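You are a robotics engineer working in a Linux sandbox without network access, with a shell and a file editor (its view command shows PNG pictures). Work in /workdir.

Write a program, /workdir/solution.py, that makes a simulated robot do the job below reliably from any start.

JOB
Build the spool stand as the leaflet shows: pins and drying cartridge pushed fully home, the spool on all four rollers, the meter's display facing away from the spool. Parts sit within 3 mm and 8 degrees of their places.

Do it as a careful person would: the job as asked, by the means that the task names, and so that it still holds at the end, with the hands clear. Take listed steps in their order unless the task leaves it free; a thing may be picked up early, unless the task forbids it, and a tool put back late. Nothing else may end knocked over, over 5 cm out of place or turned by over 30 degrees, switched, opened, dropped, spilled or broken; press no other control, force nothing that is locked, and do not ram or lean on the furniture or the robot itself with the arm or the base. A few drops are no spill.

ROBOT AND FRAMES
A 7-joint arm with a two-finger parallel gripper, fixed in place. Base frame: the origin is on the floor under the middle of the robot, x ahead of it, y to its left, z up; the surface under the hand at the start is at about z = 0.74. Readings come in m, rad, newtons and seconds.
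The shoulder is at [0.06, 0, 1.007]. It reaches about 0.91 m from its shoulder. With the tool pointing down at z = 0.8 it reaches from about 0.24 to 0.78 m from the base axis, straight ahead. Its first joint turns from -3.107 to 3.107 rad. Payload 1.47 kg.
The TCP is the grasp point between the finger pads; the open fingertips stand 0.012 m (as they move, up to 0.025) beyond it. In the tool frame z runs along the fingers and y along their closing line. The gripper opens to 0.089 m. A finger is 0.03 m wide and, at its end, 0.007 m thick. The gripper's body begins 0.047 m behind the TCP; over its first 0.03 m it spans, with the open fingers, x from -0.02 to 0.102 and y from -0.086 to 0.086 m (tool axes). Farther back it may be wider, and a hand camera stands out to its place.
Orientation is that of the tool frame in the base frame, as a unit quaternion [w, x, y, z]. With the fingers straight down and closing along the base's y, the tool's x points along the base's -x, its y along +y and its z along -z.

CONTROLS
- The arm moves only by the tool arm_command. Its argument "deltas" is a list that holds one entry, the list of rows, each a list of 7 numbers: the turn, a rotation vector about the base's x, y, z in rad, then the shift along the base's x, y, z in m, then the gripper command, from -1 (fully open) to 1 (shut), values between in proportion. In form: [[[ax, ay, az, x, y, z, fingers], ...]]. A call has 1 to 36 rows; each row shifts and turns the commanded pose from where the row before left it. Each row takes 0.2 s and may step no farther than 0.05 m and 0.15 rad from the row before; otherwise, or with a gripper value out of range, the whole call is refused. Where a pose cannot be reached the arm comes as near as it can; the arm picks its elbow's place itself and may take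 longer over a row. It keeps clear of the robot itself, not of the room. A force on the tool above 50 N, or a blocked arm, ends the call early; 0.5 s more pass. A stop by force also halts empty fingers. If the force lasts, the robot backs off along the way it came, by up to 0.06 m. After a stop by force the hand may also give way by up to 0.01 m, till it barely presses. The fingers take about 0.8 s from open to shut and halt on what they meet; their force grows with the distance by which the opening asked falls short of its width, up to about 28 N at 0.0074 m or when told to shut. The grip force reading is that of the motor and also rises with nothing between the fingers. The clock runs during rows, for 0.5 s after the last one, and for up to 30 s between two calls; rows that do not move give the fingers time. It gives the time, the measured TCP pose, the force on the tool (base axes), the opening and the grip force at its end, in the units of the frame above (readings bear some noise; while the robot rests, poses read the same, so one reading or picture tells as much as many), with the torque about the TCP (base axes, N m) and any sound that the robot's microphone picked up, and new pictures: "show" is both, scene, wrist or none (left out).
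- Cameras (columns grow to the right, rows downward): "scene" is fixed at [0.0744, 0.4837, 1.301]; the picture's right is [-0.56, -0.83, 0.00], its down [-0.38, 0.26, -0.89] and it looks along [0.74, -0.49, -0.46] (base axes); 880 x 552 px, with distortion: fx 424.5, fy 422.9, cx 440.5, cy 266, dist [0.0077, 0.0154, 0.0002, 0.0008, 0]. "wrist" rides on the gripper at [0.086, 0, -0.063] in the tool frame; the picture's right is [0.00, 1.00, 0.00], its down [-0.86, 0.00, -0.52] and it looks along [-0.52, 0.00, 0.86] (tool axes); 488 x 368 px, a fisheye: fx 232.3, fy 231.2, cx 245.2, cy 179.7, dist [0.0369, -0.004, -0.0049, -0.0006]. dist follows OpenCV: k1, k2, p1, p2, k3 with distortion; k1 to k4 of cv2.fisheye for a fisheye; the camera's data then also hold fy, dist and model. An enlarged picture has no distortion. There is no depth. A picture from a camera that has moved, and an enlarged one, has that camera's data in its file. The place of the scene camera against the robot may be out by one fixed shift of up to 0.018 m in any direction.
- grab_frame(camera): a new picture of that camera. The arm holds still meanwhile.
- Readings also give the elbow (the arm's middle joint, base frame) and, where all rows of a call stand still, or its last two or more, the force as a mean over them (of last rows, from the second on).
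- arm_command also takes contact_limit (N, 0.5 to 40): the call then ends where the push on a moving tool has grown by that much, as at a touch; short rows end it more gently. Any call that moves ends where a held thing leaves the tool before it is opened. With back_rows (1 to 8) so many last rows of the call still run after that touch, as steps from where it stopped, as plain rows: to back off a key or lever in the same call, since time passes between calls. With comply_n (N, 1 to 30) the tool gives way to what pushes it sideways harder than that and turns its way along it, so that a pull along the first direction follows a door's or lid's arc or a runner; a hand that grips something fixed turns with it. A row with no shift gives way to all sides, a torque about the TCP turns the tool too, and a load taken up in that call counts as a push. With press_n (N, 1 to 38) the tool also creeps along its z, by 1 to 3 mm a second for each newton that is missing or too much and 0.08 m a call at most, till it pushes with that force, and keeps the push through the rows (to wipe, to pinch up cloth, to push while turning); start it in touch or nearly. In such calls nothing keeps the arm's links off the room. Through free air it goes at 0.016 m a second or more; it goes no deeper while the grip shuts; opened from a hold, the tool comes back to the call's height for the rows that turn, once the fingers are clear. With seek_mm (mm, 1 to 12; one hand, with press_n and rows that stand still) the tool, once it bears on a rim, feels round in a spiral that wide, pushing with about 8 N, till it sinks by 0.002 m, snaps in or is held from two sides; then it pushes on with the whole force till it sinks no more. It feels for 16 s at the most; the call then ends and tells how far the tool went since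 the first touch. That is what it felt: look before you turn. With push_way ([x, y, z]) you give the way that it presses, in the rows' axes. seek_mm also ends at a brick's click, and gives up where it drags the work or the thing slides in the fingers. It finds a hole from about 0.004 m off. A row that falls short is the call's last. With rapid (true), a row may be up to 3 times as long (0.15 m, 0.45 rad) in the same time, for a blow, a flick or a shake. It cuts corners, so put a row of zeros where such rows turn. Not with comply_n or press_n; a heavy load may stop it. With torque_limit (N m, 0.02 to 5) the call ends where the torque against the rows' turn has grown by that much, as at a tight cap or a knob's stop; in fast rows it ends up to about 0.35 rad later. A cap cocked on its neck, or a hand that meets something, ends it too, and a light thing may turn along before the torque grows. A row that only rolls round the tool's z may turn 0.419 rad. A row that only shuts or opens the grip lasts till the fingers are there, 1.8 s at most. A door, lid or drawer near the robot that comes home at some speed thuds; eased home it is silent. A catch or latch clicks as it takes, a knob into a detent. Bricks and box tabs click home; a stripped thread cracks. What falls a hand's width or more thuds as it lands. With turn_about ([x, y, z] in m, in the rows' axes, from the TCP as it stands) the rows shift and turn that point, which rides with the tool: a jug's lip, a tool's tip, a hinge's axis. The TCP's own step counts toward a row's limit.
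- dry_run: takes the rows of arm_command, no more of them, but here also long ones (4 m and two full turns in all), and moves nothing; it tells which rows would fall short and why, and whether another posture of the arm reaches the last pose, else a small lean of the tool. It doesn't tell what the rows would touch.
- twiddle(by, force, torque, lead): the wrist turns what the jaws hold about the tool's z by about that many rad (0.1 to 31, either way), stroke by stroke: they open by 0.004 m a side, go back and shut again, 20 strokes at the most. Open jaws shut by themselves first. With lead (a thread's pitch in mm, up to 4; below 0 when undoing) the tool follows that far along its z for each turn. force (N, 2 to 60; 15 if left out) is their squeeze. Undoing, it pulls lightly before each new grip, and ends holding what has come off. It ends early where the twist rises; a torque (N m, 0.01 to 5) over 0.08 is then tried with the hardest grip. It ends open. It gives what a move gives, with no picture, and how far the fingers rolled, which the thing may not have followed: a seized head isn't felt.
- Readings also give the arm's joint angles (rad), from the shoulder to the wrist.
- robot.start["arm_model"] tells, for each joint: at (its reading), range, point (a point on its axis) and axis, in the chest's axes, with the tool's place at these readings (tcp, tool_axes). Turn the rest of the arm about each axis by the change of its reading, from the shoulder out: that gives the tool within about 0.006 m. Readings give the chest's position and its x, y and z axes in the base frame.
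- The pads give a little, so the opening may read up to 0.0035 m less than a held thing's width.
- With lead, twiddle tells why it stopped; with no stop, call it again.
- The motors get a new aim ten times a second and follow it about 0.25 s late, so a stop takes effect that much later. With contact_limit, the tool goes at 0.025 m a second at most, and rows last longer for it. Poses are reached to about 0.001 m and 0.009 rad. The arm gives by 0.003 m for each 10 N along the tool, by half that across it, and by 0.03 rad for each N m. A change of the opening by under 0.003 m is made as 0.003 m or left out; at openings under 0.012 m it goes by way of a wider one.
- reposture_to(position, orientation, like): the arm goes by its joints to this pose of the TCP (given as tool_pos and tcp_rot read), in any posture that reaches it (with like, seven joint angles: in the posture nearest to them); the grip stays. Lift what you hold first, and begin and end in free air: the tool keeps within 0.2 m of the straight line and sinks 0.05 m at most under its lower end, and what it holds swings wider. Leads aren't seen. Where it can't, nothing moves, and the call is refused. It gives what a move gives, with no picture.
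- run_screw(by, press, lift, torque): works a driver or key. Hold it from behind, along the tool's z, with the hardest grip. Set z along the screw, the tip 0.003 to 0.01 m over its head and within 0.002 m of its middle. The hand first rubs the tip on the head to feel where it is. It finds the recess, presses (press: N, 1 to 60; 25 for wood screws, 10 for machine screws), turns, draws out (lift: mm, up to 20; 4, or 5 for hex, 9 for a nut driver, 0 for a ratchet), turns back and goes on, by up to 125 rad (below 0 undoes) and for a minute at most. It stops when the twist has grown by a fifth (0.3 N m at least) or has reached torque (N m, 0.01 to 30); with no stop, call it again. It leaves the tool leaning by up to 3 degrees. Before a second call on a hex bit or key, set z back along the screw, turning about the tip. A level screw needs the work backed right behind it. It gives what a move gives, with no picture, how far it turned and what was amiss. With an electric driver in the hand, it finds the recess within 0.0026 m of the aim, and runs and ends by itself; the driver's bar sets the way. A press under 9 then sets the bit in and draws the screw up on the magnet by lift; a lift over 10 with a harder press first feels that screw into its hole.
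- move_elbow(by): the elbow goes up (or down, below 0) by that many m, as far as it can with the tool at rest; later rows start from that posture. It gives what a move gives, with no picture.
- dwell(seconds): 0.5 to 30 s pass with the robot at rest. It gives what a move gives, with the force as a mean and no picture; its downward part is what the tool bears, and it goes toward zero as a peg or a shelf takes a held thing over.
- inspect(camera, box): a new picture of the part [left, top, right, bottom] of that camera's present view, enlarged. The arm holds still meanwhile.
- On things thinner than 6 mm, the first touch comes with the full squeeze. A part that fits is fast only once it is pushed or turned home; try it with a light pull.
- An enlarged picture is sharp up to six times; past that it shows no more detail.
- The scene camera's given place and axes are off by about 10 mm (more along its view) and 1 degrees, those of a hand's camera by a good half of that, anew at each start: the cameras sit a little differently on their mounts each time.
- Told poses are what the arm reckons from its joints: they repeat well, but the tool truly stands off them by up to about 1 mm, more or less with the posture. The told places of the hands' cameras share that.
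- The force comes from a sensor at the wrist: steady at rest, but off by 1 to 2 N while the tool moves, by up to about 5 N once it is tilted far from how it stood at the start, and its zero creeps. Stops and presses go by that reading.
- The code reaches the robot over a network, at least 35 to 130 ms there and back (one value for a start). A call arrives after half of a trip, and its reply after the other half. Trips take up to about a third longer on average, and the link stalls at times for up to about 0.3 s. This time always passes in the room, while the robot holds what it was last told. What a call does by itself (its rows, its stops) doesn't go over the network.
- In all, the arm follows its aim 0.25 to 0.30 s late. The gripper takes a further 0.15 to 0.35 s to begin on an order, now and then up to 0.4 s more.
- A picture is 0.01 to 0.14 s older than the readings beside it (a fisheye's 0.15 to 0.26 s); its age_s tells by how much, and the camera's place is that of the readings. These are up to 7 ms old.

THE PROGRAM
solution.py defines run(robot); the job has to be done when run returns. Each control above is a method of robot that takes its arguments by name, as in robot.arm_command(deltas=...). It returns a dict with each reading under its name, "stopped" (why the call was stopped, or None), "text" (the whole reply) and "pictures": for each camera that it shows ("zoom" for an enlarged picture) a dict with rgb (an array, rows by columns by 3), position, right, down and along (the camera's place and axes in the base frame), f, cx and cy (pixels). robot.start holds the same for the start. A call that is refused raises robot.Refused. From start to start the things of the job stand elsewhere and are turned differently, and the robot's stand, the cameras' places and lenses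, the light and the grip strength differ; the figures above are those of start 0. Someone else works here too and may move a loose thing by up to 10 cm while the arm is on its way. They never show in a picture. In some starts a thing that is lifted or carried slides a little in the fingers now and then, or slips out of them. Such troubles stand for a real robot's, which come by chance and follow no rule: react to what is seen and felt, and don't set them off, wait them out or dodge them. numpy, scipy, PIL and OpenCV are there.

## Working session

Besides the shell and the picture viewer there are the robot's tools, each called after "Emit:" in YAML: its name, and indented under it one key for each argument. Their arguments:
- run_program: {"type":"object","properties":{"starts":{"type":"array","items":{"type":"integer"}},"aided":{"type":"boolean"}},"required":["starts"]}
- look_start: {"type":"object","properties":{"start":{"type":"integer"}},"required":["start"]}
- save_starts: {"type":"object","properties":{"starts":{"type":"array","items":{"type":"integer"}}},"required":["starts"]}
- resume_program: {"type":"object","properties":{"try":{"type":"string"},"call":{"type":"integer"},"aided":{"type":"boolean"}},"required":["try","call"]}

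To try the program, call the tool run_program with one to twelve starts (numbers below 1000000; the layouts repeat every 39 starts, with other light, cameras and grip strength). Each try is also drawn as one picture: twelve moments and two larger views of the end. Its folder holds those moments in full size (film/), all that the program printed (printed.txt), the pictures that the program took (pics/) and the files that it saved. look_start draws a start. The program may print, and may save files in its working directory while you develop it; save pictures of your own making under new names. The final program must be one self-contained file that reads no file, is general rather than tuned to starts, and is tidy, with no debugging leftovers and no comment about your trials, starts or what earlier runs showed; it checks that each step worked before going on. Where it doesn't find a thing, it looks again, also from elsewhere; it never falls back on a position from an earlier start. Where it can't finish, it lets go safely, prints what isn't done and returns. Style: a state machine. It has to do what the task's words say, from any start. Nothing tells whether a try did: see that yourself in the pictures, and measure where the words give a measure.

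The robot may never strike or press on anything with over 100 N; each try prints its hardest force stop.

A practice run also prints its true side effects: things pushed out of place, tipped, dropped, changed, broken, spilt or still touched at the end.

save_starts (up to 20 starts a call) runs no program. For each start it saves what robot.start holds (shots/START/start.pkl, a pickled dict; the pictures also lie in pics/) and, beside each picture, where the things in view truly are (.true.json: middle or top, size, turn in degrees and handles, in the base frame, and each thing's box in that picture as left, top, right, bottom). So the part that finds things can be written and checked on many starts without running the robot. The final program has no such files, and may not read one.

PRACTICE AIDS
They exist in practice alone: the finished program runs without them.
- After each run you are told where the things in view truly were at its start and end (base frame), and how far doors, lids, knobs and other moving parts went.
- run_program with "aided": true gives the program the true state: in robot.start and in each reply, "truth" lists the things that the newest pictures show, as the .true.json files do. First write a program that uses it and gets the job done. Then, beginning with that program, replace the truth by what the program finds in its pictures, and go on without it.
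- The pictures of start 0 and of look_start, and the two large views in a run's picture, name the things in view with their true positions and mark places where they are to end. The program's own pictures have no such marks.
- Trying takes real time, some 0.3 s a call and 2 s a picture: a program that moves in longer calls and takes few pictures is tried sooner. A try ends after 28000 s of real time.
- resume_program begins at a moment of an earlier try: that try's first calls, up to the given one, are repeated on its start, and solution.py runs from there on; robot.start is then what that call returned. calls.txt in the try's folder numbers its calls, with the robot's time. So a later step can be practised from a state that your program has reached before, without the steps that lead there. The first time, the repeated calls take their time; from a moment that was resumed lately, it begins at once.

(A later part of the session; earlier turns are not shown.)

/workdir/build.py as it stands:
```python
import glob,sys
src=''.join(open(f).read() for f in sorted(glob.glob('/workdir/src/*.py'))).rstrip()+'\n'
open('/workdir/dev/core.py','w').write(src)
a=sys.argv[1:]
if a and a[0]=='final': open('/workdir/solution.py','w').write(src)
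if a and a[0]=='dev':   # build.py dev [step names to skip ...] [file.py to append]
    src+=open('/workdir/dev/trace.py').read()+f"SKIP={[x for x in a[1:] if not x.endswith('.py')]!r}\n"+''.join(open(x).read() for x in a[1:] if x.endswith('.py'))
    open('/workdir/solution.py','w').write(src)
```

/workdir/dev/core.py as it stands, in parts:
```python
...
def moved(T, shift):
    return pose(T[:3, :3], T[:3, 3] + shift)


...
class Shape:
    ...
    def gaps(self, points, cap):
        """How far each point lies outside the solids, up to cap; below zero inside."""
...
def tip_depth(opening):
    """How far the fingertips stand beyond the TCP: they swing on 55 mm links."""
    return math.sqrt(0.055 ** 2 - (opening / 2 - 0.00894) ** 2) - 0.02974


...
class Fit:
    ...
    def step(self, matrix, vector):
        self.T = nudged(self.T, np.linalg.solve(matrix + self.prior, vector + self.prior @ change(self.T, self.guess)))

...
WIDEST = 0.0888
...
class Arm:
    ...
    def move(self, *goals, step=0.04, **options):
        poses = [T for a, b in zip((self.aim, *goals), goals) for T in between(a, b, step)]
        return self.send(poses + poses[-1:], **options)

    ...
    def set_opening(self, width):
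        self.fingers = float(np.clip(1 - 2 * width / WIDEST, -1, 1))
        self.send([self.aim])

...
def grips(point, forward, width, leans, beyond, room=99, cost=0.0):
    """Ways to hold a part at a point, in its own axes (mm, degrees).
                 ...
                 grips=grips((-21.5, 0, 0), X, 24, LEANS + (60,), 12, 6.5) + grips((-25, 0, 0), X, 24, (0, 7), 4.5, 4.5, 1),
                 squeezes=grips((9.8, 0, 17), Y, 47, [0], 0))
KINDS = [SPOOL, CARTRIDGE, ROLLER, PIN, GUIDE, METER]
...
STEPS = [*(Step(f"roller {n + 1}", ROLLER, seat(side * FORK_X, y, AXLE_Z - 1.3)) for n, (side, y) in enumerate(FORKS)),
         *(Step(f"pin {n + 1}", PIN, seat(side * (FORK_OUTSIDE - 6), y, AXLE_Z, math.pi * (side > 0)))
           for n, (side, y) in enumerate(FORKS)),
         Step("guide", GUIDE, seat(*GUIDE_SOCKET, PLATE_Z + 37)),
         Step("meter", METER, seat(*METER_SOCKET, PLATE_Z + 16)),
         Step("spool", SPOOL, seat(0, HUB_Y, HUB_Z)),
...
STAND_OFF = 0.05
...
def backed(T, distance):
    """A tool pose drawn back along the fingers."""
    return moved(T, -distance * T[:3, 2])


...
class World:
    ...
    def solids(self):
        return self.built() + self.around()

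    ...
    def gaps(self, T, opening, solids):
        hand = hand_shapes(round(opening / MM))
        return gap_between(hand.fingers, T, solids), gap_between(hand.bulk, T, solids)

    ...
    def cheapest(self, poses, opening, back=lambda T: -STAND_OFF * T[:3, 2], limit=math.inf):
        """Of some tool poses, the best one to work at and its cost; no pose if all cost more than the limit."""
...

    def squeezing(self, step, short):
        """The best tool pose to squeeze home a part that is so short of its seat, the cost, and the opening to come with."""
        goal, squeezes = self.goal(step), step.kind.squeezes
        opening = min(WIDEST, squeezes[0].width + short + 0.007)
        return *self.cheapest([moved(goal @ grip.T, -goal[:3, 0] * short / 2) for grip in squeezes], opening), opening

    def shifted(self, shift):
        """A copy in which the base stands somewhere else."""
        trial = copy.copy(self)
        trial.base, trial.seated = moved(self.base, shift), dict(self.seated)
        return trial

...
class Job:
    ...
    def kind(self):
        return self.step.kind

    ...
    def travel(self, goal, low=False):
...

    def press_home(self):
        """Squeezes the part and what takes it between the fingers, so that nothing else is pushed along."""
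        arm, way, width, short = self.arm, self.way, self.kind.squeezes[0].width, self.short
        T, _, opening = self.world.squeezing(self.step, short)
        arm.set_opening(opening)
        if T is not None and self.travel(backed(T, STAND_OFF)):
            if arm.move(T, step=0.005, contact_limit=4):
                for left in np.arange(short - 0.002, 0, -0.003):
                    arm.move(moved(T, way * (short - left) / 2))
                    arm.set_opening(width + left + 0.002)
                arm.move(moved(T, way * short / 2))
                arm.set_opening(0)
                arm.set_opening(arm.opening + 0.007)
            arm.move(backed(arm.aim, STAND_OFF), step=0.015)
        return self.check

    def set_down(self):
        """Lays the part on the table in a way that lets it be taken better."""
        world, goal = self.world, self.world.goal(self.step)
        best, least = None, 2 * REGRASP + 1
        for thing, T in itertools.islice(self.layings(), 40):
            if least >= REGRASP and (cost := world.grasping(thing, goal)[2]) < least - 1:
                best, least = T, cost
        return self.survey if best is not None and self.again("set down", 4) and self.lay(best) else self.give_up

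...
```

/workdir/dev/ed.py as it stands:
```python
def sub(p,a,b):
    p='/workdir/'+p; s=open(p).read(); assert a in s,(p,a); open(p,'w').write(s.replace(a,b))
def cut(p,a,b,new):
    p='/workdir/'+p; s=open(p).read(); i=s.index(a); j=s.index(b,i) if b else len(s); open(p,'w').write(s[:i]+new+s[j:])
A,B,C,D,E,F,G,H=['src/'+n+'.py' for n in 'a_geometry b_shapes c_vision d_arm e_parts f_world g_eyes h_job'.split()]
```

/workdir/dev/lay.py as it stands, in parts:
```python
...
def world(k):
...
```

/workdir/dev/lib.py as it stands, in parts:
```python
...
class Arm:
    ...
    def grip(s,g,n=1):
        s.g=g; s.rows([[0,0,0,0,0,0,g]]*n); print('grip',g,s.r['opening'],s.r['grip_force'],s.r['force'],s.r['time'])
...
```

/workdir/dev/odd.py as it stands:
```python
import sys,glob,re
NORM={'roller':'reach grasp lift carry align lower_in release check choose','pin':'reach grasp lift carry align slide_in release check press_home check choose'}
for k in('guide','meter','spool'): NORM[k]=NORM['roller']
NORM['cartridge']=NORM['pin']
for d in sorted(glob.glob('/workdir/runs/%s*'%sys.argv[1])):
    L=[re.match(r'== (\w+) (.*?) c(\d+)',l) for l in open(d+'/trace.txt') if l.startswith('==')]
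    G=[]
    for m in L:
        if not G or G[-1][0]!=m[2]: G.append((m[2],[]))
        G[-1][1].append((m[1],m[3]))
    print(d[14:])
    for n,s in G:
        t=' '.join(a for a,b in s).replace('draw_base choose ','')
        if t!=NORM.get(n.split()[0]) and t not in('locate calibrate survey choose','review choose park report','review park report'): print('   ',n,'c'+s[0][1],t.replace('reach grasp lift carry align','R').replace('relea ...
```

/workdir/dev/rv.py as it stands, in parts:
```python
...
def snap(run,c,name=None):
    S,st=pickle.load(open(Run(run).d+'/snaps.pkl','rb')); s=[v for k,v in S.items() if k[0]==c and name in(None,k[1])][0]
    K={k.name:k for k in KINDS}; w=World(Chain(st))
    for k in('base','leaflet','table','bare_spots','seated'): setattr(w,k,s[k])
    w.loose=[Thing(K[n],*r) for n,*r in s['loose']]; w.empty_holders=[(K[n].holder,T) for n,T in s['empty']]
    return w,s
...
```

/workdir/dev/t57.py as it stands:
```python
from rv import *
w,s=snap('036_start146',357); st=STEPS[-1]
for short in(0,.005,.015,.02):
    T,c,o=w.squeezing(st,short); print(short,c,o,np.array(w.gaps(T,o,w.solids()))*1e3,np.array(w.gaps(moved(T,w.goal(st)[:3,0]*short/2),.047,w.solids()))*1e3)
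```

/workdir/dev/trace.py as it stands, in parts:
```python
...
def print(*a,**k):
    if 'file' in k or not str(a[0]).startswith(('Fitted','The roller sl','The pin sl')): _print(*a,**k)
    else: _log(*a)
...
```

```bash
cd /workdir; cat > dev/e1.py <<'E'
from ed import *
sub(E,'squeezes=grips((9.8, 0, 17), Y, 47, [0], 0))','squeezes=grips((9.8, 0, 22), Y, 47, [0], 0))')
cut(F,'    def squeezing(','    def shifted','''    def squeezing(self, step, short):
        """The best tool pose to squeeze home a part that is so short of its seat, the cost, and the opening for it."""
        goal, squeezes = self.goal(step), step.kind.squeezes
        opening = min(WIDEST, squeezes[0].width + short + 0.007)
        shift = -goal[:3, 0] * short / 2 - Z * (tip_depth(squeezes[0].width) - tip_depth(opening))
        return *self.cheapest([moved(goal @ grip.T, shift) for grip in squeezes], opening), opening

''')
cut(H,'    def press_home(','    def set_down','''    def press_home(self):
        """Squeezes the part and what takes it between the fingers, so that nothing else is pushed along."""
        arm, width, short = self.arm, self.kind.squeezes[0].width, self.short
        T, _, opening = self.world.squeezing(self.step, short)

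        def stage(left):
            return moved(T, self.way * (short - left) / 2 + Z * (tip_depth(width + left) - tip_depth(opening)))

        arm.set_opening(opening)
        if T is not None and self.travel(backed(T, STAND_OFF)):
            if arm.move(T, step=0.005, contact_limit=4):
                for left in np.arange(short - 0.002, 0, -0.003):
                    arm.move(stage(left))
                    arm.set_opening(width + left + 0.002)
                arm.move(stage(0))
                arm.set_opening(0)
                arm.set_opening(arm.opening + 0.007)
            arm.move(backed(arm.aim, STAND_OFF), step=0.015)
        return self.check

''')
E
PYTHONPATH=dev python3 dev/e1.py; python3 build.py dev; cd dev; sed -i 's/,np.array(w.gaps(moved.*/)/' t57.py; cat >> t57.py <<'E'
w,s=snap('036_start146',200); print(s['step']); st=[x for x in STEPS if x.name==s['step']][0]
for short in(0,.005,.012):
    T,c,o=w.squeezing(st,short); print(short,c,o,np.array(w.gaps(T,o,w.solids()))*1e3)
E
sed -i "s/snap('036_start146',200)/snap('036_start146',int([l for l in open(Run('036_start146').d+'\/trace.txt') if l.startswith('== press_home pin 3')][0].split()[4][1:]))/" t57.py; python3 t57.py
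```

```text
0 1.0422997432411567 0.054 [3.6 3.2]
0.005 5.075553243259411 0.059 [3.6  2.55]Traceback (most recent call last):
  File "/workdir/dev/t57.py", line 4, in <module>
    T,c,o=w.squeezing(st,short); print(short,c,o,np.array(w.gaps(T,o,w.solids()))*1e3)
                                                          ~~~~~~^^^^^^^^^^^^^^^^
  File "/workdir/dev/core.py", line 1046, in gaps
    return gap_between(hand.fingers, T, solids), gap_between(hand.bulk, T, solids)
           ~~~~~~~~~~~^^^^^^^^^^^^^^^^^^^^^^^^^
  File "/workdir/dev/core.py", line 946, in gap_between
    least = min(FAR, apply(T, shape.hull)[:, 2].min() - TABLE)
                     ~~~~~^^^^^^^^^^^^^^^
  File "/workdir/dev/core.py", line 48, in apply
    return np.asarray(points) @ T[:3, :3].T + T[:3, 3]
                                ~^^^^^^^^
TypeError: 'NoneType' object is not subscriptable
```

```bash
cd /workdir; cat > dev/e1.py <<'E'
from ed import *
sub(E,'squeezes=grips((9.8, 0, 22), Y, 47, [0], 0))','squeezes=grips((9.8, 0, 23), Y, 47, [0], 0))')
sub(F,'squeezes[0].width + short + 0.007)','squeezes[0].width + 1.25 * short + 0.007)')
E
PYTHONPATH=dev python3 dev/e1.py; python3 build.py dev; cd dev; python3 t57.py
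```

```text
0 1.0305854740141682 0.054 [3.6  3.43]
0.005 1.043645792141041 0.06025 [4.1  3.17]
0.015 1.0489597022587867 0.07275000000000001 [5.61 3.07]
0.02 5.066118005935128 0.07900000000000001 [6.11 2.73]
pin 3
0 0.021558146933448107 0.044 [ 2.17 20.  ]
0.005 0.021563878399125335 0.050249999999999996 [ 2.1 20. ]
0.012 0.021571908154351675 0.059 [ 1.57 20.  ]
```

Emit:
run_program:
  starts: [144,155,146,259,313,314,316,319,321,344,324,327]

```text
start 144: the program ran to its end; ended at 2502 s after 687 calls; force stops 0; side effects: none; picture: runs/042_start144/film.png
truly, at the start (base frame, m): roller stand base middle [0.419, 0.467, 0.766], turned -107.0 degrees; orange roller middle [0.137, 0.519, 0.764], turned 16.0 degrees; yellow axle pin middle [0.118, 0.585, 0.764], turned 106.0 degrees; orange roller middle [0.191, 0.535, 0.764], turned 16.0 degrees; yellow axle pin middle [0.172, 0.601, 0.764], turned 106.0 degrees; orange roller middle [0.433, 0.233, 0.764], turned 49.0 degrees; yellow axle pin middle [0.485, 0.187, 0.764], turned 139.0 degrees; orange roller middle [0.47, 0.275, 0.764], turned 49.0 degrees; yellow axle pin middle [0.522, 0.229, 0.764], turned 139.0 degrees; small red spool middle [0.318, 0.643, 0.828], turned -51.0 degrees; white drying cartridge middle [0.613, 0.342, 0.776], turned 104.0 degrees; green filament guide middle [0.645, 0.179, 0.782], turned -57.0 degrees; damp meter middle [0.362, 0.313, 0.756], turned 41.0 degrees; roller holder middle [0.153, 0.565, 0.751], turned -74.0 degrees
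truly, at the end (base frame, m): roller stand base middle [0.418, 0.467, 0.766], turned -107.0 degrees; orange roller middle [0.475, 0.429, 0.783], turned -17.0 degrees; yellow axle pin middle [0.411, 0.497, 0.784], turned -16.0 degrees; orange roller middle [0.409, 0.49, 0.783], turned 164.0 degrees; yellow axle pin middle [0.702, 0.282, 0.747], turned 50.0 degrees; orange roller middle [0.486, 0.468, 0.783], turned 163.0 degrees; yellow axle pin middle [0.132, 0.7, 0.747], turned -131.0 degrees; orange roller middle [0.398, 0.452, 0.783], turned -16.0 degrees; yellow axle pin middle [0.396, 0.445, 0.784], turned 163.0 degrees; small red spool middle [0.318, 0.643, 0.828], turned -51.0 degrees; white drying cartridge middle [0.613, 0.342, 0.776], turned 104.0 degrees; green filament guide middle [0.645, 0.179, 0.782], turned -57.0 degrees; damp meter middle [0.362, 0.313, 0.756], turned 41.0 degrees; cartridge rest middle [0.612, 0.346, 0.748], turned -76.0 degrees; guide holder middle [0.62, 0.163, 0.746], turned -57.0 degrees; roller holder middle [0.482, 0.227, 0.751], turned -41.0 degrees
base yaw -107
Not done: pin 3, pin 4, guide, meter, spool, cartridge.

start 155: the program ran to its end; ended at 695 s after 369 calls; force stops 0; side effects: none; picture: runs/042_start155/film.png
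truly, at the start (base frame, m): roller stand base middle [0.308, 0.39, 0.766], turned 161.0 degrees; orange roller middle [0.136, 0.442, 0.764], turned 55.0 degrees; yellow axle pin middle [0.08, 0.481, 0.764], turned 145.0 degrees; orange roller middle [0.169, 0.488, 0.764], turned 55.0 degrees; yellow axle pin middle [0.112, 0.527, 0.764], turned 145.0 degrees; orange roller middle [0.382, 0.193, 0.764], turned 67.0 degrees; yellow axle pin middle [0.446, 0.167, 0.764], turned 158.0 degrees; orange roller middle [0.404, 0.245, 0.764], turned 67.0 degrees; yellow axle pin middle [0.467, 0.219, 0.764], turned 158.0 degrees; small red spool middle [0.251, 0.601, 0.828], turned -47.0 degrees; white drying cartridge middle [0.482, 0.346, 0.776], turned 100.0 degrees; green filament guide middle [0.594, 0.162, 0.782], turned -34.0 degrees; damp meter middle [0.591, 0.419, 0.756], turned 69.0 degrees; roller holder middle [0.43, 0.204, 0.751], turned -22.0 degrees; guide holder middle [0.577, 0.137, 0.746], turned -34.0 degrees; cartridge rest middle [0.481, 0.35, 0.748], turned -80.0 degrees
truly, at the end (base frame, m): roller stand base middle [0.306, 0.39, 0.766], turned 160.0 degrees; orange roller middle [0.293, 0.411, 0.783], turned 70.0 degrees; yellow axle pin middle [0.31, 0.319, 0.784], turned 70.0 degrees; orange roller middle [0.265, 0.335, 0.783], turned -106.0 degrees; yellow axle pin middle [0.286, 0.413, 0.784], turned -110.0 degrees; orange roller middle [0.303, 0.322, 0.783], turned -112.0 degrees; yellow axle pin middle [0.337, 0.395, 0.784], turned -110.0 degrees; orange roller middle [0.331, 0.397, 0.783], turned -110.0 degrees; yellow axle pin middle [0.259, 0.338, 0.784], turned -109.0 degrees; small red spool middle [0.299, 0.366, 0.855], turned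 66.0 degrees; white drying cartridge middle [0.288, 0.37, 0.853], turned 69.0 degrees; green filament guide middle [0.36, 0.452, 0.789], turned -20.0 degrees; damp meter middle [0.305, 0.472, 0.768], turned 161.0 degrees; roller holder middle [0.12, 0.487, 0.751], turned -35.0 degrees; spool chock middle [0.251, 0.601, 0.756], turned -44.0 degrees; cartridge rest middle [0.481, 0.35, 0.748], turned -80.0 degrees
base yaw 160
The spool stand is built.

start 146: the program ran to its end; ended at 851 s after 427 calls; force stops 0; side effects: ss dryer on the floor; picture: runs/042_start146/film.png
truly, at the start (base frame, m): roller stand base middle [0.235, 0.392, 0.766], turned -120.0 degrees; orange roller middle [0.091, 0.516, 0.764], turned 28.0 degrees; yellow axle pin middle [0.059, 0.577, 0.764], turned 118.0 degrees; orange roller middle [0.14, 0.542, 0.764], turned 28.0 degrees; yellow axle pin middle [0.108, 0.603, 0.764], turned 118.0 degrees; orange roller middle [0.357, 0.282, 0.764], turned 44.0 degrees; yellow axle pin middle [0.406, 0.233, 0.764], turned 135.0 degrees; orange roller middle [0.397, 0.322, 0.764], turned 44.0 degrees; yellow axle pin middle [0.446, 0.273, 0.764], turned 135.0 degrees; small red spool middle [0.298, 0.696, 0.828], turned -64.0 degrees; white drying cartridge middle [0.551, 0.36, 0.776], turned 126.0 degrees; green filament guide middle [0.554, 0.199, 0.782], turned -10.0 degrees; damp meter middle [0.411, 0.552, 0.756], turned 17.0 degrees; roller holder middle [0.405, 0.274, 0.751], turned -45.0 degrees; roller holder middle [0.097, 0.564, 0.751], turned -62.0 degrees
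truly, at the end (base frame, m): roller stand base middle [0.233, 0.391, 0.766], turned -119.0 degrees; orange roller middle [0.21, 0.381, 0.783], turned 151.0 degrees; yellow axle pin middle [0.303, 0.382, 0.784], turned -29.0 degrees; orange roller middle [0.23, 0.416, 0.783], turned 151.0 degrees; yellow axle pin middle [0.234, 0.422, 0.784], turned 150.0 degrees; orange roller middle [0.3, 0.377, 0.783], turned 151.0 degrees; yellow axle pin middle [0.207, 0.374, 0.784], turned 151.0 degrees; orange roller middle [0.28, 0.341, 0.783], turned -29.0 degrees; yellow axle pin middle [0.277, 0.335, 0.784], turned -29.0 degrees; small red spool middle [0.256, 0.38, 0.855], turned -29.0 degrees; white drying cartridge middle [0.484, 0.973, 0.028], turned -116.0 degrees; green filament guide middle [0.181, 0.454, 0.789], turned 61.0 degrees; damp meter middle [0.152, 0.404, 0.768], turned -119.0 degrees; roller holder middle [0.406, 0.274, 0.751], turned -45.0 degrees
The robot refused a call: it found no way there; nothing moved
The robot refused a call: it found no way there; nothing moved
The robot refused a call: it found no way there; nothing moved
base yaw -120
Not done: cartridge.

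start 259: the program ran to its end; ended at 777 s after 404 calls; force stops 0; side effects: none; picture: runs/042_start259/film.png
truly, at the start (base frame, m): roller stand base middle [0.357, 0.363, 0.766], turned 136.0 degrees; orange roller middle [0.229, 0.481, 0.764], turned 45.0 degrees; yellow axle pin middle [0.181, 0.53, 0.764], turned 135.0 degrees; orange roller middle [0.269, 0.52, 0.764], turned 45.0 degrees; yellow axle pin middle [0.221, 0.57, 0.764], turned 135.0 degrees; orange roller middle [0.519, 0.204, 0.764], turned 47.0 degrees; yellow axle pin middle [0.57, 0.157, 0.764], turned 137.0 degrees; orange roller middle [0.557, 0.245, 0.764], turned 47.0 degrees; yellow axle pin middle [0.608, 0.198, 0.764], turned 137.0 degrees; small red spool middle [0.355, 0.614, 0.828], turned -73.0 degrees; white drying cartridge middle [0.487, 0.314, 0.776], turned 172.0 degrees; green filament guide middle [0.754, 0.202, 0.782], turned -50.0 degrees; damp meter middle [0.425, 0.261, 0.756], turned -32.0 degrees; roller holder middle [0.567, 0.197, 0.751], turned -43.0 degrees
truly, at the end (base frame, m): roller stand base middle [0.331, 0.382, 0.766], turned 137.0 degrees; yellow axle pin middle [0.361, 0.374, 0.784], turned -132.0 degrees; orange roller middle [0.272, 0.348, 0.783], turned -133.0 degrees; yellow axle pin middle [0.321, 0.411, 0.784], turned 48.0 degrees; orange roller middle [0.326, 0.407, 0.783], turned 47.0 degrees; yellow axle pin middle [0.307, 0.315, 0.784], turned 48.0 degrees; yellow axle pin middle [0.267, 0.353, 0.784], turned -133.0 degrees; small red spool middle [0.315, 0.363, 0.855], turned 44.0 degrees; white drying cartridge middle [0.306, 0.37, 0.853], turned 39.0 degrees; green filament guide middle [0.405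, 0.418, 0.789], turned -43.0 degrees; damp meter middle [0.362, 0.458, 0.768], turned 137.0 degrees; roller holder middle [0.222, 0.53, 0.751], turned -45.0 degrees; spool chock middle [0.355, 0.614, 0.756], turned -70.0 degrees; cartridge rest middle [0.483, 0.314, 0.748], turned -8.0 degrees; leaflet middle [0.679, 0.617, 0.873], turned -56.0 degrees; roller holder middle [0.567, 0.197, 0.751], turned -43.0 degrees
base yaw 137
The spool stand is built.

start 313: the program ran to its end; ended at 699 s after 385 calls; force stops 0; side effects: none; picture: runs/042_start313/film.png
truly, at the start (base frame, m): roller stand base middle [0.447, 0.416, 0.766], turned -146.0 degrees; orange roller middle [0.183, 0.373, 0.764], turned 40.0 degrees; yellow axle pin middle [0.139, 0.426, 0.764], turned 129.0 degrees; orange roller middle [0.227, 0.408, 0.764], turned 40.0 degrees; yellow axle pin middle [0.183, 0.461, 0.764], turned 129.0 degrees; orange roller middle [0.408, 0.129, 0.764], turned 64.0 degrees; yellow axle pin middle [0.471, 0.1, 0.764], turned 155.0 degrees; orange roller middle [0.432, 0.18, 0.764], turned 64.0 degrees; yellow axle pin middle [0.495, 0.151, 0.764], turned 155.0 degrees; small red spool middle [0.296, 0.619, 0.828], turned -69.0 degrees; white drying cartridge middle [0.537, 0.254, 0.776], turned 134.0 degrees; green filament guide middle [0.686, 0.239, 0.782], turned -7.0 degrees; damp meter middle [0.327, 0.331, 0.756], turned -4.0 degrees; cartridge rest middle [0.533, 0.258, 0.748], turned -46.0 degrees; roller holder middle [0.456, 0.138, 0.751], turned -25.0 degrees; roller holder middle [0.18, 0.421, 0.751], turned -51.0 degrees
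truly, at the end (base frame, m): roller stand base middle [0.443, 0.412, 0.766], turned -145.0 degrees; orange roller middle [0.418, 0.412, 0.783], turned -55.0 degrees; yellow axle pin middle [0.412, 0.408, 0.784], turned 125.0 degrees; orange roller middle [0.451, 0.436, 0.783], turned 126.0 degrees; yellow axle pin middle [0.456, 0.44, 0.784], turned -55.0 degrees; orange roller middle [0.464, 0.347, 0.783], turned -55.0 degrees; yellow axle pin middle [0.458, 0.343, 0.784], turned -55.0 degrees; orange roller middle [0.497, 0.37, 0.783], turned -60.0 degrees; yellow axle pin middle [0.502, 0.374, 0.784], turned 125.0 degrees; small red spool middle [0.459, 0.392, 0.855], turned 124.0 degrees; white drying cartridge middle [0.449, 0.386, 0.854], turned -55.0 degrees; green filament guide middle [0.423, 0.491, 0.789], turned 35.0 degrees; damp meter middle [0.375, 0.458, 0.768], turned -145.0 degrees; cartridge rest middle [0.533, 0.258, 0.748], turned -46.0 degrees; roller holder middle [0.456, 0.137, 0.751], turned -25.0 degrees; roller holder middle [0.18, 0.422, 0.751], turned -51.0 degrees
base yaw -145
The spool stand is built.

start 314: the program ran to its end; ended at 791 s after 406 calls; force stops 0; side effects: none; picture: runs/042_start314/film.png
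truly, at the start (base frame, m): roller stand base middle [0.32, 0.486, 0.766], turned -44.0 degrees; orange roller middle [0.075, 0.47, 0.764], turned 43.0 degrees; yellow axle pin middle [0.028, 0.52, 0.764], turned 133.0 degrees; orange roller middle [0.116, 0.508, 0.764], turned 43.0 degrees; yellow axle pin middle [0.069, 0.559, 0.764], turned 133.0 degrees; orange roller middle [0.371, 0.234, 0.764], turned 43.0 degrees; yellow axle pin middle [0.418, 0.184, 0.764], turned 133.0 degrees; orange roller middle [0.412, 0.273, 0.764], turned 43.0 degrees; yellow axle pin middle [0.459, 0.222, 0.764], turned 133.0 degrees; small red spool middle [0.244, 0.655, 0.828], turned -47.0 degrees; white drying cartridge middle [0.554, 0.372, 0.776], turned 137.0 degrees; green filament guide middle [0.656, 0.286, 0.782], turned -78.0 degrees; damp meter middle [0.253, 0.28, 0.756], turned 33.0 degrees; roller holder middle [0.419, 0.224, 0.751], turned -47.0 degrees; roller holder middle [0.069, 0.518, 0.751], turned -47.0 degrees
truly, at the end (base frame, m): roller stand base middle [0.307, 0.461, 0.766], turned -45.0 degrees; orange roller middle [0.338, 0.521, 0.783], turned 44.0 degrees; yellow axle pin middle [0.372, 0.487, 0.784], turned 42.0 degrees; orange roller middle [0.282, 0.464, 0.783], turned -133.0 degrees; yellow axle pin middle [0.277, 0.469, 0.784], turned 45.0 degrees; orange roller middle [0.367, 0.493, 0.783], turned 49.0 degrees; yellow axle pin middle [0.334, 0.526, 0.784], turned -135.0 degrees; orange roller middle [0.31, 0.436, 0.783], turned -134.0 degrees; yellow axle pin middle [0.315, 0.431, 0.784], turned -135.0 degrees; small red spool middle [0.324, 0.479, 0.855], turned -132.0 degrees; white drying cartridge middle [0.332, 0.471, 0.853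], turned -133.0 degrees; green filament guide middle [0.231, 0.428, 0.789], turned -45.0 degrees; damp meter middle [0.272, 0.386, 0.768], turned -45.0 degrees; spool chock middle [0.244, 0.655, 0.756], turned -45.0 degrees; roller holder middle [0.068, 0.518, 0.751], turned -47.0 degrees; leaflet middle [0.493, 0.747, 0.873], turned -52.0 degrees
base yaw -45
The spool stand is built.

start 316: the program ran to its end; ended at 868 s after 435 calls; force stops 0; side effects: none; picture: runs/042_start316/film.png
truly, at the start (base frame, m): roller stand base middle [0.456, 0.51, 0.766], turned -159.0 degrees; orange roller middle [0.199, 0.446, 0.764], turned 45.0 degrees; yellow axle pin middle [0.151, 0.495, 0.764], turned 135.0 degrees; orange roller middle [0.239, 0.486, 0.764], turned 45.0 degrees; yellow axle pin middle [0.191, 0.535, 0.764], turned 135.0 degrees; orange roller middle [0.464, 0.25, 0.764], turned 56.0 degrees; yellow axle pin middle [0.522, 0.212, 0.764], turned 147.0 degrees; orange roller middle [0.495, 0.297, 0.764], turned 56.0 degrees; yellow axle pin middle [0.553, 0.259, 0.764], turned 147.0 degrees; small red spool middle [0.322, 0.629, 0.828], turned -54.0 degrees; white drying cartridge middle [0.666, 0.38, 0.776], turned 105.0 degrees; green filament guide middle [0.671, 0.169, 0.782], turned -22.0 degrees; damp meter middle [0.289, 0.345, 0.756], turned -134.0 degrees; roller holder middle [0.191, 0.495, 0.751], turned -45.0 degrees; spool chock middle [0.322, 0.629, 0.756], turned -51.0 degrees
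truly, at the end (base frame, m): roller stand base middle [0.433, 0.489, 0.766], turned -160.0 degrees; orange roller middle [0.409, 0.496, 0.783], turned 110.0 degrees; yellow axle pin middle [0.403, 0.494, 0.784], turned -70.0 degrees; orange roller middle [0.448, 0.51, 0.783], turned 113.0 degrees; orange roller middle [0.436, 0.42, 0.783], turned -69.0 degrees; yellow axle pin middle [0.43, 0.418, 0.784], turned -70.0 degrees; small red spool middle [0.443, 0.465, 0.855], turned 114.0 degrees; white drying cartridge middle [0.432, 0.461, 0.853], turned -74.0 degrees; green filament guide middle [0.436, 0.571, 0.789], turned 20.0 degrees; damp meter middle [0.381, 0.552, 0.768], turned -160.0 degrees; spool chock middle [0.322, 0.629, 0.756], turned -51.0 degrees; roller holder middle [0.191, 0.494, 0.751], turned -45.0 degrees; leaflet middle [0.577, 0.732, 0.873], turned -44.0 degrees; roller holder middle [0.513, 0.251, 0.751], turned -34.0 degrees; cartridge rest middle [0.665, 0.385, 0.748], turned -75.0 degrees
base yaw -160
The spool stand is built.

start 319: the program ran to its end; ended at 760 s after 394 calls; force stops 0; side effects: none; picture: runs/042_start319/film.png
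truly, at the start (base frame, m): roller stand base middle [0.308, 0.453, 0.766], turned -39.0 degrees; orange roller middle [0.099, 0.475, 0.764], turned 45.0 degrees; yellow axle pin middle [0.05, 0.523, 0.764], turned 135.0 degrees; orange roller middle [0.139, 0.514, 0.764], turned 45.0 degrees; yellow axle pin middle [0.09, 0.563, 0.764], turned 135.0 degrees; orange roller middle [0.387, 0.31, 0.764], turned 48.0 degrees; yellow axle pin middle [0.439, 0.264, 0.764], turned 139.0 degrees; orange roller middle [0.424, 0.352, 0.764], turned 48.0 degrees; yellow axle pin middle [0.476, 0.306, 0.764], turned 139.0 degrees; small red spool middle [0.266, 0.693, 0.828], turned -45.0 degrees; white drying cartridge middle [0.592, 0.412, 0.776], turned 142.0 degrees; green filament guide middle [0.624, 0.314, 0.782], turned -27.0 degrees; damp meter middle [0.509, 0.488, 0.756], turned -135.0 degrees; roller holder middle [0.091, 0.523, 0.751], turned -45.0 degrees; spool chock middle [0.266, 0.693, 0.756], turned -42.0 degrees
truly, at the end (base frame, m): roller stand base middle [0.307, 0.453, 0.766], turned -40.0 degrees; orange roller middle [0.364, 0.491, 0.783], turned 50.0 degrees; yellow axle pin middle [0.37, 0.486, 0.784], turned -130.0 degrees; orange roller middle [0.281, 0.455, 0.783], turned 50.0 degrees; yellow axle pin middle [0.277, 0.459, 0.784], turned -130.0 degrees; orange roller middle [0.333, 0.517, 0.783], turned 50.0 degrees; yellow axle pin middle [0.328, 0.521, 0.784], turned 50.0 degrees; small red spool middle [0.322, 0.474, 0.855], turned -130.0 degrees; white drying cartridge middle [0.331, 0.467, 0.853], turned -130.0 degrees; green filament guide middle [0.235, 0.414, 0.789], turned 140.0 degrees; damp meter middle [0.279, 0.376, 0.768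], turned -41.0 degrees; spool chock middle [0.266, 0.693, 0.756], turned -42.0 degrees; roller holder middle [0.091, 0.523, 0.751], turned -45.0 degrees; leaflet middle [0.523, 0.707, 0.873], turned -45.0 degrees; roller holder middle [0.436, 0.305, 0.751], turned -41.0 degrees; cartridge rest middle [0.588, 0.414, 0.748], turned -38.0 degrees
base yaw -40
The spool stand is built.

start 321: the program ran to its end; ended at 792 s after 399 calls; force stops 0; side effects: none; picture: runs/042_start321/film.png
truly, at the start (base frame, m): roller stand base middle [0.312, 0.4, 0.766], turned 28.0 degrees; orange roller middle [0.137, 0.502, 0.764], turned 64.0 degrees; yellow axle pin middle [0.076, 0.533, 0.764], turned 153.0 degrees; orange roller middle [0.162, 0.552, 0.764], turned 64.0 degrees; yellow axle pin middle [0.101, 0.583, 0.764], turned 153.0 degrees; orange roller middle [0.374, 0.202, 0.764], turned 47.0 degrees; yellow axle pin middle [0.425, 0.155, 0.764], turned 137.0 degrees; orange roller middle [0.412, 0.243, 0.764], turned 47.0 degrees; yellow axle pin middle [0.463, 0.197, 0.764], turned 137.0 degrees; small red spool middle [0.259, 0.631, 0.828], turned -55.0 degrees; white drying cartridge middle [0.596, 0.42, 0.776], turned 175.0 degrees; green filament guide middle [0.603, 0.144, 0.782], turned -21.0 degrees; damp meter middle [0.535, 0.266, 0.756], turned -123.0 degrees; roller holder middle [0.422, 0.196, 0.751], turned -43.0 degrees; guide holder middle [0.592, 0.116, 0.746], turned -21.0 degrees; cartridge rest middle [0.591, 0.42, 0.748], turned -5.0 degrees
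truly, at the end (base frame, m): roller stand base middle [0.312, 0.402, 0.766], turned 29.0 degrees; orange roller middle [0.262, 0.449, 0.783], turned 119.0 degrees; yellow axle pin middle [0.257, 0.446, 0.784], turned -62.0 degrees; yellow axle pin middle [0.304, 0.472, 0.784], turned -61.0 degrees; yellow axle pin middle [0.343, 0.402, 0.784], turned -61.0 degrees; orange roller middle [0.301, 0.378, 0.783], turned 118.0 degrees; yellow axle pin middle [0.295, 0.376, 0.784], turned 118.0 degrees; small red spool middle [0.299, 0.423, 0.855], turned -60.0 degrees; white drying cartridge middle [0.309, 0.429, 0.854], turned -61.0 degrees; green filament guide middle [0.322, 0.32, 0.789], turned 29.0 degrees; damp meter middle [0.374, 0.348, 0.768], turned 28.0 degrees; roller holder middle [0.114, 0.545, 0.751], turned -27.0 degrees; roller holder middle [0.423, 0.196, 0.751], turned -43.0 degrees; spool chock middle [0.259, 0.631, 0.756], turned -52.0 degrees
base yaw 29
The spool stand is built.

start 344: the program ran to its end; ended at 826 s after 425 calls; force stops 0; side effects: none; picture: runs/042_start344/film.png
truly, at the start (base frame, m): roller stand base middle [0.342, 0.512, 0.766], turned -53.0 degrees; orange roller middle [0.121, 0.557, 0.764], turned 46.0 degrees; yellow axle pin middle [0.072, 0.605, 0.764], turned 135.0 degrees; orange roller middle [0.161, 0.597, 0.764], turned 46.0 degrees; yellow axle pin middle [0.111, 0.645, 0.764], turned 135.0 degrees; orange roller middle [0.442, 0.374, 0.764], turned 16.0 degrees; yellow axle pin middle [0.461, 0.308, 0.764], turned 106.0 degrees; orange roller middle [0.496, 0.39, 0.764], turned 16.0 degrees; yellow axle pin middle [0.515, 0.323, 0.764], turned 106.0 degrees; small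 red spool middle [0.31, 0.769, 0.828], turned -46.0 degrees; white drying cartridge middle [0.607, 0.47, 0.776], turned 111.0 degrees; green filament guide middle [0.558, 0.217, 0.782], turned -17.0 degrees; damp meter middle [0.256, 0.398, 0.756], turned -22.0 degrees; roller holder middle [0.112, 0.605, 0.751], turned -45.0 degrees; roller holder middle [0.48, 0.343, 0.751], turned -74.0 degrees; spool chock middle [0.31, 0.769, 0.756], turned -44.0 degrees
truly, at the end (base frame, m): roller stand base middle [0.34, 0.514, 0.766], turned -55.0 degrees; orange roller middle [0.315, 0.523, 0.783], turned -19.0 degrees; yellow axle pin middle [0.312, 0.528, 0.784], turned -145.0 degrees; orange roller middle [0.381, 0.569, 0.783], turned 35.0 degrees; yellow axle pin middle [0.377, 0.574, 0.784], turned -145.0 degrees; small red spool middle [0.359, 0.53, 0.855], turned -144.0 degrees; white drying cartridge middle [0.366, 0.521, 0.854], turned 35.0 degrees; green filament guide middle [0.26, 0.495, 0.789], turned 125.0 degrees; damp meter middle [0.294, 0.447, 0.768], turned -55.0 degrees; spool chock middle [0.31, 0.769, 0.756], turned -44.0 degrees; roller holder middle [0.112, 0.604, 0.751], turned -44.0 degrees; roller holder middle [0.48, 0.343, 0.751], turned -74.0 degrees; cartridge rest middle [0.605, 0.475, 0.748], turned -69.0 degrees; leaflet middle [0.685, 0.675, 0.873], turned -34.0 degrees
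The cartridge slipped out of the fingers.
base yaw -54
The spool stand is built.

start 324: the program ran to its end; ended at 749 s after 393 calls; force stops 0; side effects: none; picture: runs/042_start324/film.png
truly, at the start (base frame, m): roller stand base middle [0.431, -0.011, 0.766], turned 122.0 degrees; orange roller middle [0.331, 0.225, 0.764], turned -28.0 degrees; yellow axle pin middle [0.364, 0.285, 0.764], turned 61.0 degrees; orange roller middle [0.38, 0.198, 0.764], turned -28.0 degrees; yellow axle pin middle [0.414, 0.258, 0.764], turned 61.0 degrees; orange roller middle [0.416, -0.191, 0.764], turned 0.0 degrees; yellow axle pin middle [0.417, -0.26, 0.764], turned 90.0 degrees; orange roller middle [0.472, -0.191, 0.764], turned 0.0 degrees; yellow axle pin middle [0.473, -0.26, 0.764], turned 90.0 degrees; small red spool middle [0.557, 0.191, 0.828], turned -114.0 degrees; white drying cartridge middle [0.602, -0.104, 0.776], turned 74.0 degrees; green filament guide middle [0.477, -0.355, 0.782], turned -76.0 degrees; damp meter middle [0.548, -0.311, 0.756], turned 132.0 degrees; roller holder middle [0.444, -0.231, 0.751], turned -90.0 degrees; cartridge rest middle [0.603, -0.1, 0.748], turned -106.0 degrees; guide holder middle [0.448, -0.362, 0.746], turned -76.0 degrees
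truly, at the end (base frame, m): roller stand base middle [0.431, -0.011, 0.766], turned 122.0 degrees; orange roller middle [0.365, -0.028, 0.783], turned -148.0 degrees; orange roller middle [0.433, 0.014, 0.783], turned -148.0 degrees; yellow axle pin middle [0.429, 0.02, 0.784], turned 32.0 degrees; yellow axle pin middle [0.361, -0.022, 0.784], turned -148.0 degrees; small red spool middle [0.41, -0.026, 0.855], turned 11.0 degrees; white drying cartridge middle [0.404, -0.016, 0.853], turned -148.0 degrees; green filament guide middle [0.512, 0.004, 0.789], turned -58.0 degrees; damp meter middle [0.481, 0.053, 0.768], turned 122.0 degrees; roller holder middle [0.376, 0.246, 0.751], turned -119.0 degrees; spool chock middle [0.557, 0.191, 0.756], turned -111.0 degrees; cartridge rest middle [0.603, -0.1, 0.748], turned -107.0 degrees; roller holder middle [0.444, -0.231, 0.751], turned -90.0 degrees
base yaw 121
The spool stand is built.

start 327: the program ran to its end; ended at 913 s after 471 calls; force stops 0; side effects: none; picture: runs/042_start327/film.png
truly, at the start (base frame, m): roller stand base middle [0.328, 0.465, 0.766], turned 176.0 degrees; orange roller middle [0.083, 0.454, 0.764], turned 42.0 degrees; yellow axle pin middle [0.038, 0.506, 0.764], turned 132.0 degrees; orange roller middle [0.125, 0.491, 0.764], turned 42.0 degrees; yellow axle pin middle [0.079, 0.543, 0.764], turned 132.0 degrees; orange roller middle [0.385, 0.287, 0.764], turned 46.0 degrees; yellow axle pin middle [0.435, 0.239, 0.764], turned 136.0 degrees; orange roller middle [0.424, 0.328, 0.764], turned 46.0 degrees; yellow axle pin middle [0.474, 0.28, 0.764], turned 136.0 degrees; small red spool middle [0.199, 0.68, 0.828], turned -38.0 degrees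; white drying cartridge middle [0.545, 0.374, 0.776], turned 122.0 degrees; green filament guide middle [0.666, 0.269, 0.782], turned -47.0 degrees; damp meter middle [0.48, 0.113, 0.756], turned -25.0 degrees; roller holder middle [0.078, 0.503, 0.751], turned -48.0 degrees
truly, at the end (base frame, m): roller stand base middle [0.322, 0.469, 0.766], turned 176.0 degrees; orange roller middle [0.297, 0.406, 0.783], turned 85.0 degrees; yellow axle pin middle [0.29, 0.406, 0.784], turned -94.0 degrees; orange roller middle [0.303, 0.486, 0.783], turned 86.0 degrees; yellow axle pin middle [0.296, 0.486, 0.784], turned 86.0 degrees; orange roller middle [0.344, 0.483, 0.783], turned 86.0 degrees; small red spool middle [0.322, 0.444, 0.855], turned -95.0 degrees; white drying cartridge middle [0.31, 0.445, 0.856], turned -104.0 degrees; green filament guide middle [0.358, 0.543, 0.789], turned -4.0 degrees; damp meter middle [0.299, 0.548, 0.768], turned 175.0 degrees; roller holder middle [0.078, 0.503, 0.751], turned -49.0 degrees; spool chock middle [0.199, 0.68, 0.756], turned -35.0 degrees; roller holder middle [0.433, 0.28, 0.751], turned -44.0 degrees; cartridge rest middle [0.543, 0.378, 0.748], turned -58.0 degrees; leaflet middle [0.588, 0.669, 0.873], turned -52.0 degrees
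base yaw 176
The spool stand is built.
```

```bash
cd /workdir; python3 dev/odd.py 042 | cut -c1-420
```

```text
042_start144
    roller 3 c100 R survey survey survey carry align carry align lower_in C
    pin 1 c244 R survey carry align carry align carry align carry set_down survey survey survey choose R slide_in P
    pin 3 c445 R survey carry align survey carry align survey carry align survey carry set_down survey survey survey choose R survey carry align survey carry align survey give_up park report
042_start146
    cartridge c331 R slide_in carry survey survey survey survey survey survey survey survey survey survey give_up park report
042_start155
042_start259
    roller 1 c60 draw_base survey choose R lower_in C
    pin 1 c154 R slide_in carry align slide_in P
042_start313
    pin 1 c133 R slide_in carry align slide_in P
042_start314
    roller 1 c57 draw_base survey choose R lower_in C
    roller 4 c132 R lower_in carry align lower_in C
042_start316
    roller 1 c57 draw_base survey survey choose R lower_in C
    guide c303 R lower_in carry align lower_in carry align lower_in C
042_start319
    pin 4 c241 R slide_in carry align slide_in P
042_start321
    meter c288 R carry set_down survey choose R lower_in C
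042_start324
    guide c269 R lower_in carry align carry align lower_in C
042_start327
    None c0 locate calibrate survey survey choose
    roller 2 c85 R lower_in carry align lower_in C
    guide c289 R lower_in carry align lower_in carry align lower_in carry align carry set_down survey choose R lower_in C
042_start344
    guide c276 R lower_in carry align lower_in C
    cartridge c352 reach grasp lift carry lost survey choose R slide_in P
```

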